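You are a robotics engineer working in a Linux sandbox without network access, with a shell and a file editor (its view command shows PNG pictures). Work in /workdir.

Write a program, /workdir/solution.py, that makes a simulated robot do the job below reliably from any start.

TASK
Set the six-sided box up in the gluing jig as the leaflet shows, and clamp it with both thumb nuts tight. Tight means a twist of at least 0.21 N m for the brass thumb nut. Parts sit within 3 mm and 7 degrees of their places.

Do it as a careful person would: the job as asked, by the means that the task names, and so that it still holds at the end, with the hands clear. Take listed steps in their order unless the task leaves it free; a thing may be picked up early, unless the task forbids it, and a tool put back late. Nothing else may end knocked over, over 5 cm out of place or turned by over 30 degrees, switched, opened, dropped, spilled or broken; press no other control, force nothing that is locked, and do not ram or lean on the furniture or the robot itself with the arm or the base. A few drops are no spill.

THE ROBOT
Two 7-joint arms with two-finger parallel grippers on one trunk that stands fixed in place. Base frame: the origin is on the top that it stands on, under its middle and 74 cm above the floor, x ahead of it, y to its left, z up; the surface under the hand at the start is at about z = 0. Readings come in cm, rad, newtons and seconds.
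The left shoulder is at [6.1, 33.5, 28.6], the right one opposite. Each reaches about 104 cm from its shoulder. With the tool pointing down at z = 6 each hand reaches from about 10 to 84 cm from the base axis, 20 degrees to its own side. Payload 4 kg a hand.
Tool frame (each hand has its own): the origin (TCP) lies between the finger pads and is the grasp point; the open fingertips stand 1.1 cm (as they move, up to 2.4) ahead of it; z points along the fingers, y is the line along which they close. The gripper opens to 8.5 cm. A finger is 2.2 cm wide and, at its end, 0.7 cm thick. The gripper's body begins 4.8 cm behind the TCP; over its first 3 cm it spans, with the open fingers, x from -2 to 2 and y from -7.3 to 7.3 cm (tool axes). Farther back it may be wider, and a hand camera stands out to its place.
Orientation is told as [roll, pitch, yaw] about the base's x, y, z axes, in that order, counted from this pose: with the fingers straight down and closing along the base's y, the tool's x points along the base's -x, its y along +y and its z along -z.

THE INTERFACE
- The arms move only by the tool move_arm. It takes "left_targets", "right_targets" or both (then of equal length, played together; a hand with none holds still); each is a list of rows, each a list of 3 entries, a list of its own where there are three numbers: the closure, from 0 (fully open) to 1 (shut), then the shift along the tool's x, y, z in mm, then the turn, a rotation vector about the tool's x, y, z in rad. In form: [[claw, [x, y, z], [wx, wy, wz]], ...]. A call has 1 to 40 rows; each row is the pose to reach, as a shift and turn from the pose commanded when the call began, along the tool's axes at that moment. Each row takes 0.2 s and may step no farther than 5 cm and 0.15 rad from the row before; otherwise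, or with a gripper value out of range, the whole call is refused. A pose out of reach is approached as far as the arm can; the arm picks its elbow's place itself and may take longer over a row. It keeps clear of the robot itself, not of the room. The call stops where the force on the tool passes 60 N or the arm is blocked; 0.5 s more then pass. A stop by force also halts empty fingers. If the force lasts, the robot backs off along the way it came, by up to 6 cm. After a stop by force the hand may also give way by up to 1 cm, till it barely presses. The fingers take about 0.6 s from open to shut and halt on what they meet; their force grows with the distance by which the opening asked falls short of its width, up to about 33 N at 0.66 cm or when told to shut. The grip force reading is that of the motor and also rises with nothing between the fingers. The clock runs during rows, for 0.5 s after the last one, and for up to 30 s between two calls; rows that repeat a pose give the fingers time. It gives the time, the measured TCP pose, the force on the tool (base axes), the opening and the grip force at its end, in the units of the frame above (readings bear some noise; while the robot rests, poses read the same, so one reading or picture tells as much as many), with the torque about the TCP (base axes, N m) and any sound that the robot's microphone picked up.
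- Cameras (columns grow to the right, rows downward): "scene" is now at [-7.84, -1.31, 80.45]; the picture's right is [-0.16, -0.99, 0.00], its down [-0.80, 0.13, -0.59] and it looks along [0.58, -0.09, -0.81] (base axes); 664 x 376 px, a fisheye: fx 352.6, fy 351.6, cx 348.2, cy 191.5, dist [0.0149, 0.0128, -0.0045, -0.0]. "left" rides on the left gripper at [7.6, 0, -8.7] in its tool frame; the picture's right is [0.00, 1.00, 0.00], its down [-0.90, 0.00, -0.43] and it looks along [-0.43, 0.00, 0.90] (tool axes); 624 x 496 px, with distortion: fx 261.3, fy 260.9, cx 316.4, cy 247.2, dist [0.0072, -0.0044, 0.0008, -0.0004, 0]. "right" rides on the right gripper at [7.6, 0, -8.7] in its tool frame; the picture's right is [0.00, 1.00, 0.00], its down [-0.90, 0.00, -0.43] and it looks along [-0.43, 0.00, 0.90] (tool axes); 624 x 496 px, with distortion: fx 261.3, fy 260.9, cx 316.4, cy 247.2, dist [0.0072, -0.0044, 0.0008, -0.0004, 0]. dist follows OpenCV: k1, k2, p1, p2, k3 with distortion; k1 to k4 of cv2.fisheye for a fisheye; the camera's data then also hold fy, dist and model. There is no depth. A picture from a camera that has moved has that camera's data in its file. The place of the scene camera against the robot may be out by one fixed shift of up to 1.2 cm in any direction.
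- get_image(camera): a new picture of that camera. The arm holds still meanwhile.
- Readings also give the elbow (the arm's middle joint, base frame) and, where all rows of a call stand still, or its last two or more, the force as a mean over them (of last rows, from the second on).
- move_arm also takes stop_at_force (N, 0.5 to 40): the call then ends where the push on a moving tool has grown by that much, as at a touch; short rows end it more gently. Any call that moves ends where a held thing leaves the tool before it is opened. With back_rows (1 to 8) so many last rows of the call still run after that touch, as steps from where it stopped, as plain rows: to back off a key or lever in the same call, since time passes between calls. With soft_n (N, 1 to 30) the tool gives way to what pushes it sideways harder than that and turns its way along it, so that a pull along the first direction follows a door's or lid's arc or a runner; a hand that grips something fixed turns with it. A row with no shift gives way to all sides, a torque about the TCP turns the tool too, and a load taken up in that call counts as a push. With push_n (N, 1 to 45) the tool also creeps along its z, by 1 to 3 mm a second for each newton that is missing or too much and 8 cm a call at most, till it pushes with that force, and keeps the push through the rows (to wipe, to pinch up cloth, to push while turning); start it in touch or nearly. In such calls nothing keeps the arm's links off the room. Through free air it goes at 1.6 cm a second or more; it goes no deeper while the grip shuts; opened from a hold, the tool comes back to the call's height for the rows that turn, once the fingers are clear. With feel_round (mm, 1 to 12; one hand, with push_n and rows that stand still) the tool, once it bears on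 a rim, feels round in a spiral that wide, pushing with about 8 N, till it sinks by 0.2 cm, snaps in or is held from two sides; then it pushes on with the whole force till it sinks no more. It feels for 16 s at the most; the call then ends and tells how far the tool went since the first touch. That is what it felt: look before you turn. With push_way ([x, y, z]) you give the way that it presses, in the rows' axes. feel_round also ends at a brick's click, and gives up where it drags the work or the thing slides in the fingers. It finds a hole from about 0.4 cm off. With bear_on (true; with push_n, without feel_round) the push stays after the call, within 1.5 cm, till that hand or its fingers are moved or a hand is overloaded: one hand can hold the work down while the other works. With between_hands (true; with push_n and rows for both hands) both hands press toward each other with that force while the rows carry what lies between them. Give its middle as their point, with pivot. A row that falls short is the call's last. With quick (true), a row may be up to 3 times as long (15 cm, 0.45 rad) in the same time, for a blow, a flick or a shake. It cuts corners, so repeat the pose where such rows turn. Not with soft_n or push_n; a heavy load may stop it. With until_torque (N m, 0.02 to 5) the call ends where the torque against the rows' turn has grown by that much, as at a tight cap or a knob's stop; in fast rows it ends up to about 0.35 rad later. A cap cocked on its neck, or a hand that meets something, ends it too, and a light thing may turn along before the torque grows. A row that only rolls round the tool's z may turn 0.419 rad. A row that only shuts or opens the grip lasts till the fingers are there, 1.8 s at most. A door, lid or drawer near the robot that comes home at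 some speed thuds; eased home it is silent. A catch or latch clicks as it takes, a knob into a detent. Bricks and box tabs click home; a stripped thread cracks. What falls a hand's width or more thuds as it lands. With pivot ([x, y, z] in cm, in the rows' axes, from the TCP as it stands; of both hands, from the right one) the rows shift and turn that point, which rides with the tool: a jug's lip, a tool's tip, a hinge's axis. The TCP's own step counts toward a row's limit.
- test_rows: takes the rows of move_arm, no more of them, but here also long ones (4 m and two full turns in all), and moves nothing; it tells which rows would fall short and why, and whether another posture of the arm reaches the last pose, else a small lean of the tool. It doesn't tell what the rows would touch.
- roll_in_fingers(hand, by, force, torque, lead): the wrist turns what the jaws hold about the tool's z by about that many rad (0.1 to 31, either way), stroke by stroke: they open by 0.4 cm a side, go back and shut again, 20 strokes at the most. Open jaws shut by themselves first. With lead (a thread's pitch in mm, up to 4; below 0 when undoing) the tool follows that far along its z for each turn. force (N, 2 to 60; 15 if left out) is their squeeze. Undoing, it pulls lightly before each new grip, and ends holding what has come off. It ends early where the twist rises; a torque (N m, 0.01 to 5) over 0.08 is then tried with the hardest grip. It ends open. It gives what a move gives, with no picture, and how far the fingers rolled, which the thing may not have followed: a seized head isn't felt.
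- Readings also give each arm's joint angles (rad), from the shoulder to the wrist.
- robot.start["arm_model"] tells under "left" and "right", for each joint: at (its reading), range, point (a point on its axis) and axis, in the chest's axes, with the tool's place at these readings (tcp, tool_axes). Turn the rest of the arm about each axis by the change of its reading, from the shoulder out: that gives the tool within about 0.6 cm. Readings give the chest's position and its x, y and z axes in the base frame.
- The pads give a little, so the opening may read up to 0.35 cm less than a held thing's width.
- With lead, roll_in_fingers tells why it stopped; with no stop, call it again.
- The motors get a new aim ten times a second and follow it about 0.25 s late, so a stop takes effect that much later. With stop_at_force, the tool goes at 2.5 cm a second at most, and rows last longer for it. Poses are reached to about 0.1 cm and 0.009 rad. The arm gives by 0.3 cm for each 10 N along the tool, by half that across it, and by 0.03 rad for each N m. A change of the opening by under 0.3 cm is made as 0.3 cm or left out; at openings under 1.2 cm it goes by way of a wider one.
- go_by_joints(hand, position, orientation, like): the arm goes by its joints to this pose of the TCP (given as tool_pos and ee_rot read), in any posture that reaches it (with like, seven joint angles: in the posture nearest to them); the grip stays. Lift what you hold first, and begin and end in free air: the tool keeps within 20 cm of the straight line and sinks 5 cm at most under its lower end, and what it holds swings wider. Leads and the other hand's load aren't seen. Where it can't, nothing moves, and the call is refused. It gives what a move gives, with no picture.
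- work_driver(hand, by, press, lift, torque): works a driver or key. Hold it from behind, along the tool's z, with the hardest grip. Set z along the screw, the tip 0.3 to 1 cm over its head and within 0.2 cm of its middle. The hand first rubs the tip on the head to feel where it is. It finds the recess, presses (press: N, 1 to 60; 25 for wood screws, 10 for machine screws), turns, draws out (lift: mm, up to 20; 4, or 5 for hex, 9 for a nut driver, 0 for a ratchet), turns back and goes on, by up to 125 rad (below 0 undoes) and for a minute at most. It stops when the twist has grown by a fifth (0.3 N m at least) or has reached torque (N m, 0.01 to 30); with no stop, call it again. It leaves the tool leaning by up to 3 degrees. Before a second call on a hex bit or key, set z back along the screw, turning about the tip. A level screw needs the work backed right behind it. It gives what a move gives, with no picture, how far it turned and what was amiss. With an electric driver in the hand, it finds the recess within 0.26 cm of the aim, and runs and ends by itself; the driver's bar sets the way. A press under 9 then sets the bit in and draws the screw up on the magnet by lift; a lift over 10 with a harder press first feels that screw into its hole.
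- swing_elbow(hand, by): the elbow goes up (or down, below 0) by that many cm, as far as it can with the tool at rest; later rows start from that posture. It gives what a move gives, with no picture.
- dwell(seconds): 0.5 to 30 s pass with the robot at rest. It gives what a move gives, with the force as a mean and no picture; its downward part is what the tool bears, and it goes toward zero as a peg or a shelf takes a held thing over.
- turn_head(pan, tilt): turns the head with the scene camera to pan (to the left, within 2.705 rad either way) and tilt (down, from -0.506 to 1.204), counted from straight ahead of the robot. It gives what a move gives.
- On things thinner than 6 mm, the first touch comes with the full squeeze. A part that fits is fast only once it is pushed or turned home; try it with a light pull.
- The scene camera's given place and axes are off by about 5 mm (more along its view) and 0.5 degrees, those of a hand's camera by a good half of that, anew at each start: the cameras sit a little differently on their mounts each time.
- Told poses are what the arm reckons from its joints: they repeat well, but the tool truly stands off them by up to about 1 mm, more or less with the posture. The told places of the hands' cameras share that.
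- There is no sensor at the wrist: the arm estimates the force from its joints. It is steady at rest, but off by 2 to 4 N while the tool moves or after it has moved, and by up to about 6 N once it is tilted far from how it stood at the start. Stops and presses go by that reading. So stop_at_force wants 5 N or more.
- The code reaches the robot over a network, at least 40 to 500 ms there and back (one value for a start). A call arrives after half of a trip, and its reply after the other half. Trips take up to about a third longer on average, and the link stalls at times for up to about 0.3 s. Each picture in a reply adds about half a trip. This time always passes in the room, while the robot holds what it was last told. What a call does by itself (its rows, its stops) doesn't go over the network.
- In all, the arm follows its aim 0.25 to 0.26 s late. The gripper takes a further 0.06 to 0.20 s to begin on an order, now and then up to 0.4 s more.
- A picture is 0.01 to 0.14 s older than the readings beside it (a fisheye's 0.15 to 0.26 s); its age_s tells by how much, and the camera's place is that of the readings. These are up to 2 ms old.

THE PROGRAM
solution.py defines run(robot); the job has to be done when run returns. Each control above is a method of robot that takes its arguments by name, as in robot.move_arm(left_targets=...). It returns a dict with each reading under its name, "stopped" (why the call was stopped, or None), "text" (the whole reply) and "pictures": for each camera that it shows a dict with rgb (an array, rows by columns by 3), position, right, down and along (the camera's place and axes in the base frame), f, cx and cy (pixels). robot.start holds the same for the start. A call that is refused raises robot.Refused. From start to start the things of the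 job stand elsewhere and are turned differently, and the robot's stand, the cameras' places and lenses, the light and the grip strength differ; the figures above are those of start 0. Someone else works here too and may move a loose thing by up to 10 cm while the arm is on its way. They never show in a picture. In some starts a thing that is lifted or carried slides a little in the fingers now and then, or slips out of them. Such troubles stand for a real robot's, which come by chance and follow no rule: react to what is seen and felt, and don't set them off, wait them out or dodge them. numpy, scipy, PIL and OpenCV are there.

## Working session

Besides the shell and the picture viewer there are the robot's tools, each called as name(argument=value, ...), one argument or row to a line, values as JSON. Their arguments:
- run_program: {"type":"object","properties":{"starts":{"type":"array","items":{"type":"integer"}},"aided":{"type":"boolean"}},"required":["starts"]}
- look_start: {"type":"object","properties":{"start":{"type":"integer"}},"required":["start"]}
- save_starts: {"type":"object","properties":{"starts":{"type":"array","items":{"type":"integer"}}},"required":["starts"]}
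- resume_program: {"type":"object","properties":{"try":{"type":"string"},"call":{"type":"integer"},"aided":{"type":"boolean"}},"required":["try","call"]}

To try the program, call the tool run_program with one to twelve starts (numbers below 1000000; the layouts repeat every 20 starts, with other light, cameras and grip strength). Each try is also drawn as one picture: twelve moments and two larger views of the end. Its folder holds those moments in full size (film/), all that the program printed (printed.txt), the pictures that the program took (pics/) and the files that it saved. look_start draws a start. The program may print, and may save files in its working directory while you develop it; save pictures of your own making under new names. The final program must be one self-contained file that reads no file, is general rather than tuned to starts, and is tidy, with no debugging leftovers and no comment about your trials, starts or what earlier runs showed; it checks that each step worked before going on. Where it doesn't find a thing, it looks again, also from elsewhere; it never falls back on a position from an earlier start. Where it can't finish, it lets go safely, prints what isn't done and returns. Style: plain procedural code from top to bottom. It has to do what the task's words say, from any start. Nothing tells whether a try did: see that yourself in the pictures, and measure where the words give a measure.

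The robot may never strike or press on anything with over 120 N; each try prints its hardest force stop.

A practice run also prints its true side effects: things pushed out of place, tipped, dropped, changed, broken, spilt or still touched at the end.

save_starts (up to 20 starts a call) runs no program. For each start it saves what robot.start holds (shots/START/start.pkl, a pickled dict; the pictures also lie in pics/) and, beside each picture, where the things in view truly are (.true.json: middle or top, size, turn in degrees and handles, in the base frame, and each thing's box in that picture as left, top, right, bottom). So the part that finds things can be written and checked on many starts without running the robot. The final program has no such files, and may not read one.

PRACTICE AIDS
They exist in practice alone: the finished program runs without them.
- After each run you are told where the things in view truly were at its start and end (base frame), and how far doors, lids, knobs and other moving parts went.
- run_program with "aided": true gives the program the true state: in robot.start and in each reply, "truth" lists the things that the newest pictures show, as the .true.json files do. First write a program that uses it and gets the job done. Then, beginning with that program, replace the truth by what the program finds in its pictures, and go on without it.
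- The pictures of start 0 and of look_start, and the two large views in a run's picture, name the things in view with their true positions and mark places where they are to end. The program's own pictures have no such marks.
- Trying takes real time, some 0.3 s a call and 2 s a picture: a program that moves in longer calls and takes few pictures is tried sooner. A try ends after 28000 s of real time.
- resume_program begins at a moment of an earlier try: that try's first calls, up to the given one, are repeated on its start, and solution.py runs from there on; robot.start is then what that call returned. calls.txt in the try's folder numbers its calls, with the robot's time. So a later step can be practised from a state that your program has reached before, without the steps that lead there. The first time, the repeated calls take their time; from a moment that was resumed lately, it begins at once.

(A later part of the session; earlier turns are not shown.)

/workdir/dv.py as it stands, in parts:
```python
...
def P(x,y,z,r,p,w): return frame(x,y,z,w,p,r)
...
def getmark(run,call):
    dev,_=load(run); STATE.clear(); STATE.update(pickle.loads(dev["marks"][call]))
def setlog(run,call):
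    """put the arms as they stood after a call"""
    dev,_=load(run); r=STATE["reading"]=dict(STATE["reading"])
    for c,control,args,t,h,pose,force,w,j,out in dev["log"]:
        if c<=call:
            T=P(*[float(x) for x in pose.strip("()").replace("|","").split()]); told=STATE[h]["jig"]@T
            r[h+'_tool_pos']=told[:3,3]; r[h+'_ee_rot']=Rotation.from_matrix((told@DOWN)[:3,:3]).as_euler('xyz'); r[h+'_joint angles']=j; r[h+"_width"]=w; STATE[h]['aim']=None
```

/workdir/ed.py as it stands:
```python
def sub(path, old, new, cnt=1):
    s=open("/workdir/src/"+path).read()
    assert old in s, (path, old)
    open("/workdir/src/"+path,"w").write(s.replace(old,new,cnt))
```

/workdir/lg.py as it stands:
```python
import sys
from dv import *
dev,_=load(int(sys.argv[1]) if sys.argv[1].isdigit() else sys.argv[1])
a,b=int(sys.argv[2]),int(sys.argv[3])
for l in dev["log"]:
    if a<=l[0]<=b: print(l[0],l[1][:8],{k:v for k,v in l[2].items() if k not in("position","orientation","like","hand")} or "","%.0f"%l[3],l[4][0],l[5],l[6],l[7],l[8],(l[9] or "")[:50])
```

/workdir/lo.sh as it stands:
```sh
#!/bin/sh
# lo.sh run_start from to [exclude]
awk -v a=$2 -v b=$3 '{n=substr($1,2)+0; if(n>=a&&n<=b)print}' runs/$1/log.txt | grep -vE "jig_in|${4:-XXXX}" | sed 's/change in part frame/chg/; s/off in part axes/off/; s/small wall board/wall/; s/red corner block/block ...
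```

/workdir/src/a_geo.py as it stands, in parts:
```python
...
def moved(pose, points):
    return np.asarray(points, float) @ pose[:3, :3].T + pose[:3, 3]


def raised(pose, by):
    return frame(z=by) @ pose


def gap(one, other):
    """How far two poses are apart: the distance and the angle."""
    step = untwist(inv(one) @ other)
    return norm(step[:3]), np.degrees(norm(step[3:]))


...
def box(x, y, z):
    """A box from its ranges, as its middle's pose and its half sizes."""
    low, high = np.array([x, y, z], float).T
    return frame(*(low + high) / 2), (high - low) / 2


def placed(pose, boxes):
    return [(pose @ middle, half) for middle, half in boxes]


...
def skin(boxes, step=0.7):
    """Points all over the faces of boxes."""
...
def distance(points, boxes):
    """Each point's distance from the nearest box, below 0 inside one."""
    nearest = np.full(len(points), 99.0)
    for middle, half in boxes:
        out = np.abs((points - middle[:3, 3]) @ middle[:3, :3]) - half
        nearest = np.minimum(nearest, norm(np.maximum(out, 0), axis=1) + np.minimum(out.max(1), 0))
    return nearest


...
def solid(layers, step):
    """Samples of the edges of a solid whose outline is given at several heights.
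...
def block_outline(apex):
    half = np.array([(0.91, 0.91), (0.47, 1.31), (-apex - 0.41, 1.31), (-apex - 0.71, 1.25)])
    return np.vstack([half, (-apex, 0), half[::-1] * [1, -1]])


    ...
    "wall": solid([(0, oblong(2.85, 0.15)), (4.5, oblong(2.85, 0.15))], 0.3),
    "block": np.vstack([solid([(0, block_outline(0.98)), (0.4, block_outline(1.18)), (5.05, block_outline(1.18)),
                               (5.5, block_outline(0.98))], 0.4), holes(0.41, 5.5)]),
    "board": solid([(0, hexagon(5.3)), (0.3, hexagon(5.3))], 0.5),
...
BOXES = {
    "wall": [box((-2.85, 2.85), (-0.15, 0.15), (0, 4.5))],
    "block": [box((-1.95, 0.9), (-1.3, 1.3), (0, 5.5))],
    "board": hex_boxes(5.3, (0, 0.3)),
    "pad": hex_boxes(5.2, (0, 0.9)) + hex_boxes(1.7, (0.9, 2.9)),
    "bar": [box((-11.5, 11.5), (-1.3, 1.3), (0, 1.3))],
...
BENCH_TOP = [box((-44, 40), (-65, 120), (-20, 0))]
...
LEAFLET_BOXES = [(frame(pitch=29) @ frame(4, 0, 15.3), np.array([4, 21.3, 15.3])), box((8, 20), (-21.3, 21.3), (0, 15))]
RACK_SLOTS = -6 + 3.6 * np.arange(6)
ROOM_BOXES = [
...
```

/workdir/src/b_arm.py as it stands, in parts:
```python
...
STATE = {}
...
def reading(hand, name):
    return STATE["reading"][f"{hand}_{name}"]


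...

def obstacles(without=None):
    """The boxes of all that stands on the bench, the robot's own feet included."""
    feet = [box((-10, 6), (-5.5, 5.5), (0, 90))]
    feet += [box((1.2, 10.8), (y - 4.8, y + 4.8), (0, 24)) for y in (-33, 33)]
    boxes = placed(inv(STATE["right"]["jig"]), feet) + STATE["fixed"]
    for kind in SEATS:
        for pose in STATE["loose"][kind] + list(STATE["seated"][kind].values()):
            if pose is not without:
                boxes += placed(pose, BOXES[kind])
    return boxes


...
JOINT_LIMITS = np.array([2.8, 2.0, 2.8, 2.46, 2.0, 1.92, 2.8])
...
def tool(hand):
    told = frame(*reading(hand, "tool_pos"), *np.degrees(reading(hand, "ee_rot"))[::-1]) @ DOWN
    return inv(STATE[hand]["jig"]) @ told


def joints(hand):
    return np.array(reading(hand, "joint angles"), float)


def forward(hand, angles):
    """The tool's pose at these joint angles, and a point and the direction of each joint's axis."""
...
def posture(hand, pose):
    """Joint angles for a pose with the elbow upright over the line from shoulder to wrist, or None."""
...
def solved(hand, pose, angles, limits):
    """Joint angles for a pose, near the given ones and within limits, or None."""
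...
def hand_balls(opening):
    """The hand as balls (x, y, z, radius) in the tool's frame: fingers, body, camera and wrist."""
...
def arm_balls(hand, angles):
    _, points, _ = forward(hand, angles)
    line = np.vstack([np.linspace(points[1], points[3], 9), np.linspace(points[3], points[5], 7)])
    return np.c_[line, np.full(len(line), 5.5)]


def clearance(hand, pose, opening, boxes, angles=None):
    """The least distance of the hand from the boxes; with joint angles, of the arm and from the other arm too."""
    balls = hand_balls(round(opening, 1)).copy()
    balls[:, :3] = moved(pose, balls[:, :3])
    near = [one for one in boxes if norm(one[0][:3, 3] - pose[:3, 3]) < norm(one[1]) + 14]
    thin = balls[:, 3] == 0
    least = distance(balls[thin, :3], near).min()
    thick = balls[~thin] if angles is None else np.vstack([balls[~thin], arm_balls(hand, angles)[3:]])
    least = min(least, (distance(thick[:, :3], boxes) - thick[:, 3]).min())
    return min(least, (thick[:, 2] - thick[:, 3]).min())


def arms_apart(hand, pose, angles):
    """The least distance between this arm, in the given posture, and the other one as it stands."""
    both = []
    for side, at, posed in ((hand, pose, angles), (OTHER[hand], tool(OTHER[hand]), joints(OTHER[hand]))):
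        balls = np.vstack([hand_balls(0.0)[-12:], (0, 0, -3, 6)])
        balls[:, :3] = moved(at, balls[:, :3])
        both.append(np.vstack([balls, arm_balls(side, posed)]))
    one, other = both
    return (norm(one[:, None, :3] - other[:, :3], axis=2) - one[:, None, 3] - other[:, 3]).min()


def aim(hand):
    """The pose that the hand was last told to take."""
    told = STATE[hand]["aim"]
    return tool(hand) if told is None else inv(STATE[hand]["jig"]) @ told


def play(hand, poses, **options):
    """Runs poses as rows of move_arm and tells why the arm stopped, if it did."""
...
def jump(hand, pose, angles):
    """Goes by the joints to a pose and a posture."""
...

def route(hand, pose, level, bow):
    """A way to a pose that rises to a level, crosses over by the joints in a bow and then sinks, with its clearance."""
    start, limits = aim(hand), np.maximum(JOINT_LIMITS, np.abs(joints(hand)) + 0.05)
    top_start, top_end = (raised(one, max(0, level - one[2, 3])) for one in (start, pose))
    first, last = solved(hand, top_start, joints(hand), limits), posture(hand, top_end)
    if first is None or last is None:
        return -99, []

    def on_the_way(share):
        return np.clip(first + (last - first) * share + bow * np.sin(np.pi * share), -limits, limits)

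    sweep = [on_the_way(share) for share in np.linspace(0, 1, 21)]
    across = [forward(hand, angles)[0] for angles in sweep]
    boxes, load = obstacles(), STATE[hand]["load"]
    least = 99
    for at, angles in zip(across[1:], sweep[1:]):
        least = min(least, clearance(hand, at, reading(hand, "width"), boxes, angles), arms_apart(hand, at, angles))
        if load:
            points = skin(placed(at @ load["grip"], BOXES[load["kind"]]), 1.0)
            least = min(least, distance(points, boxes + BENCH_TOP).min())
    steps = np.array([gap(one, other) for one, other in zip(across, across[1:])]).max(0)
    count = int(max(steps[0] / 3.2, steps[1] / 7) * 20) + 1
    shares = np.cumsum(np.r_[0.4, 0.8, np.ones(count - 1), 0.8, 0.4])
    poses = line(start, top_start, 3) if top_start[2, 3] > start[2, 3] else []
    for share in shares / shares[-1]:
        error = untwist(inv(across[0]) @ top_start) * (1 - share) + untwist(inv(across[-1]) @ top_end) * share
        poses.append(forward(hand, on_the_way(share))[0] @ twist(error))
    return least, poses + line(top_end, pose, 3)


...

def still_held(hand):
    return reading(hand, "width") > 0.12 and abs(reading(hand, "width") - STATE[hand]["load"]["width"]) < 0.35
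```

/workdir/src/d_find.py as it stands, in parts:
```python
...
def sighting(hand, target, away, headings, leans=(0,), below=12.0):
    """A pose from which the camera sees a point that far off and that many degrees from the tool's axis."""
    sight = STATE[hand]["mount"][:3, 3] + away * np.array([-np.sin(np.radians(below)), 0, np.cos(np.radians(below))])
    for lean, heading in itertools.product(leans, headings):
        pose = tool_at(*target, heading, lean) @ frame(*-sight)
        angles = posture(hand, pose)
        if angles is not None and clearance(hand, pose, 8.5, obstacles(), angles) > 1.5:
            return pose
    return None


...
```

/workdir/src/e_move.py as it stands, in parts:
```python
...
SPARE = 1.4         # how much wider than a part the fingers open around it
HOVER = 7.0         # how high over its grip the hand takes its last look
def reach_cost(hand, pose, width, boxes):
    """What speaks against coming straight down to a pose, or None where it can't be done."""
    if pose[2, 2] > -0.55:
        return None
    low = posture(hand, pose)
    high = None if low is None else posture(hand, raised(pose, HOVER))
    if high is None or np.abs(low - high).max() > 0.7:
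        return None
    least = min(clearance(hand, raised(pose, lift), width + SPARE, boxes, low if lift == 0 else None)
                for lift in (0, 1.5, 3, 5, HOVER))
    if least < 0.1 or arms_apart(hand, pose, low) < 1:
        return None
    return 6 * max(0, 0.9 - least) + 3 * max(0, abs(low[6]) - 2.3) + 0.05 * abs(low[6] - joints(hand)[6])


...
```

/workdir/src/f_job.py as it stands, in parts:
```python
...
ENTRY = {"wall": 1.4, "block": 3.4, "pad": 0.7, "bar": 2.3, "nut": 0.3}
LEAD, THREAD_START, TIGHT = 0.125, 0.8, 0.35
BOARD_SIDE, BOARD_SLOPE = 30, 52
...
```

```bash
cd /workdir && cat > x.py <<'E'
from ed import sub
sub("a_geo.py",'''    half = np.array([(0.91, 0.91), (0.47, 1.31), (-apex - 0.41, 1.31), (-apex - 0.71, 1.25)])''','''    half = np.array([(0.9, 0.9), (0.48, 1.3), (-apex - 0.75, 1.3)])''')
sub("a_geo.py",'''solid([(0, block_outline(0.98)), (0.4, block_outline(1.18)), (5.05, block_outline(1.18)),
                               (5.5, block_outline(0.98))], 0.4)''','''solid([(0, block_outline(0.88)), (0.4, block_outline(1.16)), (5.1, block_outline(1.16)),
                               (5.5, block_outline(0.88))], 0.4)''')
sub("a_geo.py","box((-1.95, 0.9), (-1.3, 1.3), (0, 5.5))","box((-1.9, 0.9), (-1.3, 1.3), (0, 5.5))")

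s=open("src/b_arm.py").read()
a=s.index("def clearance"); b=s.index("def arms_apart")
s=s[:a]+'''def hand_room(pose, opening, boxes):
    """The least distance of a hand from the boxes and, but for its fingers, from the bench."""
    balls = hand_balls(round(opening, 1))
    points, thin = moved(pose, balls[:, :3]), balls[:, 3] == 0
    near = [one for one in boxes if norm(one[0][:3, 3] - pose[:3, 3]) < norm(one[1]) + 14]
    thick = distance(points[~thin], boxes + BENCH_TOP) - balls[~thin, 3]
    return min(distance(points[thin], near).min(), thick.min())


def arm_room(hand, angles):
    balls = arm_balls(hand, angles)[3:]
    return (distance(balls[:, :3], standing()) - balls[:, 3]).min()


'''+s[b:]
a=s.index("def route"); b=s.index("def still_held")
s=s[:a]+'''def room_at(hand, angles, boxes):
    """How far the hand, its load and its arm keep from other things in a posture, and that arm from the other."""
    pose, load = forward(hand, angles)[0], STATE[hand]["load"]
    carried = skin(placed(pose @ load["grip"], BOXES[load["kind"]]), 1.0) if load else pose[None, :3, 3]
    return np.array([hand_room(pose, reading(hand, "width"), boxes), distance(carried, boxes + BENCH_TOP).min(),
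                     arm_room(hand, angles), arms_apart(hand, pose, angles)])


def swing(one, other, step):
    return np.linspace(one, other, int(np.abs((other - one) * (4, 4, 2, 3, 2, 2, 1)).max() / step) + 2)[1:]


def route(hand, first, last):
    """Postures through which the arm can swing freely from the first to the last, or None."""
    boxes, limits = obstacles(), np.max([JOINT_LIMITS, np.abs(first) + 0.05], axis=0)
    ends = [(angles, room_at(hand, angles, boxes)) for angles in (first, last)]

    def needed(angles):
        return np.min([np.minimum(room - 0.15 + 2.5 * max(norm(angles - end) - 0.1, 0), 1.2) for end, room in ends], axis=0)

    def free(one, other):
        return all(np.all(room_at(hand, angles, boxes) > needed(angles))
                   for angles in chance.permutation(swing(one, other, 0.2)))

    chance = np.random.default_rng(0)
    for level in (0, 15, 19, 24, 30):
        poses = [forward(hand, angles)[0] for angles in (first, last)]
        way = [first] + [solved(hand, raised(pose, max(0, level - pose[2, 3])), angles, limits)
                         for pose, angles in zip(poses, (first, last))] + [last]
        if all(angles is not None for angles in way) and all(free(way[k], way[k + 1]) for k in (1, 0, 2)):
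            return way
    trees = [[first]], [[last]]
    for _ in range(500):
        via = first + (last - first) * chance.uniform(-0.1, 1.1) + chance.normal(size=7) * (0.3, 0.25, 0, 0.3, 0.4, 0.4, 0.6)
        if np.any(np.abs(via) > limits) or forward(hand, via)[0][2, 2] > -0.4:
            continue
        ways = [min(tree, key=lambda way: norm(way[-1] - via)) + [via] for tree in trees]
        joined = [free(way[-2], via) for way in ways]
        if all(joined):
            return ways[0] + ways[1][-2::-1]
        if any(joined):
            trees[joined.index(True)].append(ways[joined.index(True)])
    return None


def travel(hand, pose):
    """Takes the hand to a pose in free air, round all that is in the way. Tells whether it got there."""
    last = None if pose is None else posture(hand, pose)
    first = solved(hand, aim(hand), joints(hand), np.full(7, 4))
    way = None if last is None or first is None else route(hand, first, last)
    if way is None:
        return False
    sweep = np.vstack([first] + [swing(one, other, 0.1) for one, other in zip(way, way[1:])])
    poses = [forward(hand, angles)[0] for angles in sweep]
    effort = np.cumsum([0] + [max(np.divide(gap(one, other), (3.2, 7))) + 1e-6 for one, other in zip(poses, poses[1:])])
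    shares = np.cumsum(np.r_[0.4, 0.8, np.ones(int(effort[-1])), 0.8, 0.4])
    sweep = np.transpose([np.interp(shares / shares[-1], effort / effort[-1], joint) for joint in sweep.T])
    stopped = play(hand, [forward(hand, angles)[0] for angles in sweep[:-1]] + [pose])
    if stopped not in (None, "fell short") or (STATE[hand]["load"] and not still_held(hand)):
        return False
    off = gap(tool(hand), pose)
    if STATE[hand]["astray"] or off[0] > 0.15 or off[1] > 0.7 or np.abs(joints(hand) - last)[[2, 3, 6]].max() > 0.3:
        return jump(hand, pose, last) is None or (off[0] < 0.3 and off[1] < 1.5)
    return True


'''+s[b:]
s=s.replace('''def obstacles(without=None):
    """The boxes of all that stands on the bench, the robot's own feet included."""
    feet = [box((-10, 6), (-5.5, 5.5), (0, 90))]
    feet += [box((1.2, 10.8), (y - 4.8, y + 4.8), (0, 24)) for y in (-33, 33)]
    boxes = placed(inv(STATE["right"]["jig"]), feet) + STATE["fixed"]
''','''def standing():
    """The boxes of all that is fixed to the bench, the robot's own feet included."""
    return placed(inv(STATE["right"]["jig"]), ROBOT_BOXES) + STATE["fixed"]


def obstacles(without=None):
    """The boxes of all that stands on the bench."""
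    boxes = standing()
''')
open("src/b_arm.py","w").write(s)
sub("a_geo.py",'''RACK_SLOTS =''','''ROBOT_BOXES = [box((-10, 6), (-5.5, 5.5), (0, 90))] + [box((1.2, 10.8), (y - 4.8, y + 4.8), (0, 24)) for y in (-33, 33)]
RACK_SLOTS =''')
sub("a_geo.py",'''    nearest = np.full(len(points), 99.0)
    for middle, half in boxes:
        out = np.abs((points - middle[:3, 3]) @ middle[:3, :3]) - half
        nearest = np.minimum(nearest, norm(np.maximum(out, 0), axis=1) + np.minimum(out.max(1), 0))
    return nearest
''','''    if not boxes:
        return np.full(len(points), 99.0)
    middles, halves = (np.array(each) for each in zip(*boxes))
    out = np.abs((points - middles[:, None, :3, 3]) @ middles[:, :3, :3]) - halves[:, None]
    outside = np.maximum(out, 0)
    inside = np.minimum(np.maximum(np.maximum(out[..., 0], out[..., 1]), out[..., 2]), 0)
    return (np.sqrt(np.einsum("bpk,bpk->bp", outside, outside)) + inside).min(0)
''')
sub("d_find.py","clearance(hand, pose, 8.5, obstacles(), angles) > 1.5","min(hand_room(pose, 8.5, obstacles()), arm_room(hand, angles)) > 1.5")
sub("e_move.py",'''    least = min(clearance(hand, raised(pose, lift), width + SPARE, boxes, low if lift == 0 else None)
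                for lift in (0, 1.5, 3, 5, HOVER))
''','''    rooms = [hand_room(raised(pose, lift), width + SPARE, boxes) for lift in (0, 1.5, 3, 5)]
    least = min(*rooms, hand_room(raised(pose, HOVER), 8.5, boxes), arm_room(hand, low), arm_room(hand, high))
''')
sub("f_job.py","0.125, 0.8, 0.35","0.125, 0.8, 0.42")
E
python3 x.py; cat > x.py <<'E'
from dv import *
import time,re
rows=[]
S.play=lambda hand,poses,**k: rows.append(poses)
S.jump=lambda *a: None
inner=S.route
def r(*a):
    t=time.time(); w=inner(*a); print("   route",None if w is None else len(w),"%.1fs"%(time.time()-t),end=" "); return w
S.route=r
for s in (44,48,49,50,51):
    d=f"runs/016_start{s}"; marks=sorted(load(d)[0]["marks"])
    for m in list(re.finditer(r"\[(\d+) .*travel FAILED (\w+) to \((.*)\)",open(d+"/log.txt").read()))[:3]:
        c=int(m[1]); getmark(d,max(k for k in marks if k<=c)); setlog(d,c)
        pose=P(*[float(x) for x in m[3].replace("|","").split()]); rows.clear()
        print(s,c,m[3],end=""); S.travel(m[2],pose)
        if rows:
            st=np.array([gap(a,b) for a,b in zip([aim(m[2])]+rows[0],rows[0])]); print(len(rows[0]),st.max(0),"maxz %.0f"%max(p[2,3] for p in rows[0]))
        else: print(room_at(m[2],posture(m[2],pose),obstacles()),room_at(m[2],joints(m[2]),obstacles()))
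E
python3 x.py
```

```text
44 390 -0.00 -4.21 16.76 | 180.0 -30.0 90.0   route 7 1.4s 36 [3.01 6.58] maxz 33
44 407 -0.00 -4.16 16.78 | 180.0 -30.0 90.0   route None 4.3s [ 5.76  2.7  13.89 21.08] [ 3.59  4.12 13.25 42.79]
44 424 -0.00 -4.22 16.77 | 180.0 -30.0 90.0   route 8 2.9s 54 [3.07 6.71] maxz 38
48 235 4.66 -43.85 12.91 | 179.9 -19.8 75.3   route 4 0.0s 5 [1.13 2.3 ] maxz 13
48 236 4.66 -43.85 12.91 | 179.9 -19.8 75.3   route 4 0.0s 5 [1.08 2.18] maxz 13
48 521 8.47 -46.08 18.22 | 180.0 -5.0 120.0   route 4 0.0s 6 [1.37 3.51] maxz 18
49 449 0.00 -9.80 17.93 | 180.0 0.0 120.0   route 4 0.1s 31 [1.16 6.57] maxz 18
49 449 0.00 -9.80 17.93 | 180.0 0.0 120.0   route 4 0.1s 31 [1.16 6.57] maxz 18
50 292 -20.96 -34.44 12.22 | -180.0 40.0 45.1   route 4 0.0s 6 [1.93 0.16] maxz 20
50 293 -20.87 -34.35 12.10 | -180.0 48.0 45.1   route 4 0.0s 6 [1.86 0.12] maxz 20
51 451 13.08 -44.75 18.23 | 180.0 -5.0 120.0   route 4 0.0s 9 [0.8  4.99] maxz 18
51 487 17.77 -42.96 18.23 | 180.0 -5.0 120.0   route 4 0.0s 8 [0.91 4.73] maxz 19
51 522 17.77 -42.96 18.23 | 180.0 -5.0 120.0   route 4 0.0s 8 [0.9  4.72] maxz 18
```

```bash
cd /workdir && python3 lg.py runs/016_start48 233 238 | cut -c1-230; python3 lg.py runs/016_start50 290 294 | cut -c1-230; ./lo.sh 016_start48 234 237; ./lo.sh 016_start51 450 451
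```

```text
233 move_arm  550 r (6.93 -0.04 14.03 | -180.0 0.0 -0.0) [2.3, 1.2, 0.3] 8.51 [0.67, 0.68, -0.17, 1.45, 0.13, 1.02, -0.87] 
235 move_arm  556 r (5.17 -42.94 13.17 | 179.9 -19.2 75.5) [0.6, -0.1, 0.7] 8.51 [-1.04, 0.59, -0.85, 2.01, 0.14, 0.72, 1.49] stopped in row 22 (right hand): the arm was blocke
236 move_arm  560 r (4.82 -44.43 13.55 | 179.1 -18.7 75.1) [0.2, 1.1, 0.4] 8.51 [-1.08, 0.58, -0.85, 2.01, 0.14, 0.73, 1.52] stopped in row 8 (right hand): the arm was blocked
237 move_arm  563 r (4.69 -43.45 12.91 | -179.8 -10.2 75.5) [2.2, 1.3, 1.1] 8.51 [-0.88, 0.52, -0.75, 2.03, 0.25, 0.73, 1.33] 
238 go_by_jo  566 r (4.71 -43.57 12.96 | 179.9 -10.1 75.3) [0.6, 0.3, -0.1] 8.51 [-0.33, 0.39, 0.01, 2.05, -0.27, 0.73, 1.86] 
290 move_arm  738 r (-3.11 -5.35 13.90 | -180.0 30.0 60.0) [-1.0, -3.8, -2.3] 8.51 [0.9, 0.74, 0.11, 1.48, 0.05, 1.44, 0.22] 
292 move_arm  749 r (-21.01 -34.45 20.68 | -180.0 40.0 45.4) [0.6, -2.5, -1.6] 8.51 [0.44, 0.2, -0.01, 2.31, 0.23, 1.31, 0.2] 
292 go_by_jo  749 r (-21.01 -34.45 20.68 | -180.0 40.0 45.4) [0.6, -2.5, -1.6] 8.51 [0.44, 0.2, -0.01, 2.31, 0.23, 1.31, 0.2] refused: it found no way there; nothing moved
293 move_arm  758 r (-20.87 -34.38 20.25 | -180.0 48.1 45.0) [1.7, -3.2, -0.8] 8.51 [0.49, 0.34, 0.01, 2.27, 0.23, 1.35, 0.16] 
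293 go_by_jo  758 r (-20.87 -34.38 20.25 | -180.0 48.1 45.0) [1.7, -3.2, -0.8] 8.51 [0.49, 0.34, 0.01, 2.27, 0.23, 1.35, 0.16] refused: it found no way there; nothing moved
294 move_arm  768 r (-20.91 -35.50 12.18 | -179.9 40.2 -44.6) [2.4, -3.5, -0.8] 8.51 [-0.23, 0.53, 0.53, 2.34, -0.28, 1.08, 0.24] 
[234] check_seat block True pic 50 sup 0.92 at (7.42 -0.08 1.27 | -0.2 0.4 0) off (0.02 -0.08 0.07 | -0.2 0.4 0)
[234] MARK set_part block 1
[235] mv right (5.17 -42.94 13.17 | 179.9 -19.2 75.5) [0.6, -0.1, 0.7] [-0.03, 0.04, -0.16] 8.51 row 22 the arm was blocked (upper arm on somet ['the right upper arm
[235] travel FAILED right to (4.66 -43.85 12.91 | 179.9 -19.8 75.3)
[235] pick right block False width 8.51 part (4.91 -42.94 -0.00 | -0.1 0.2 75.3) grip (-0.96 0.00 5.91 | 0 20.0 180.0)
[236] mv right (4.82 -44.43 13.55 | 179.1 -18.7 75.1) [0.2, 1.1, 0.4] [-0.07, 0.11, 0.11] 8.51 row 8 the arm was blocked (upper arm on someth ['the right upper arm l
[236] travel FAILED right to (4.66 -43.85 12.91 | 179.9 -19.8 75.3)
[236] pick right block False width 8.51 part (4.91 -42.94 -0.00 | -0.1 0.2 75.3) grip (-0.96 0.00 5.91 | 0 20.0 180.0)
[237] mv right (4.69 -43.45 12.91 | -179.8 -10.2 75.5) [2.2, 1.3, 1.1] [-0.12, 0.31, -0.04] 8.51  ['the right upper arm leant on something, up to 11 N', 'hardest pre
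[450] spot pic 104 block 0.58(16.66 -41.28 -0.00 | -0.1 0 -138.8)
[451] mv right (13.17 -43.71 18.82 | -177.8 -2.2 84.7) [0.1, -0.7, 1.1] [0.06, -0.07, 0.01] 8.52 row 34 the arm was blocked (upper arm on somet ['the right upper arm
[451] travel FAILED right to (13.08 -44.75 18.23 | 180.0 -5.0 120.0)
```

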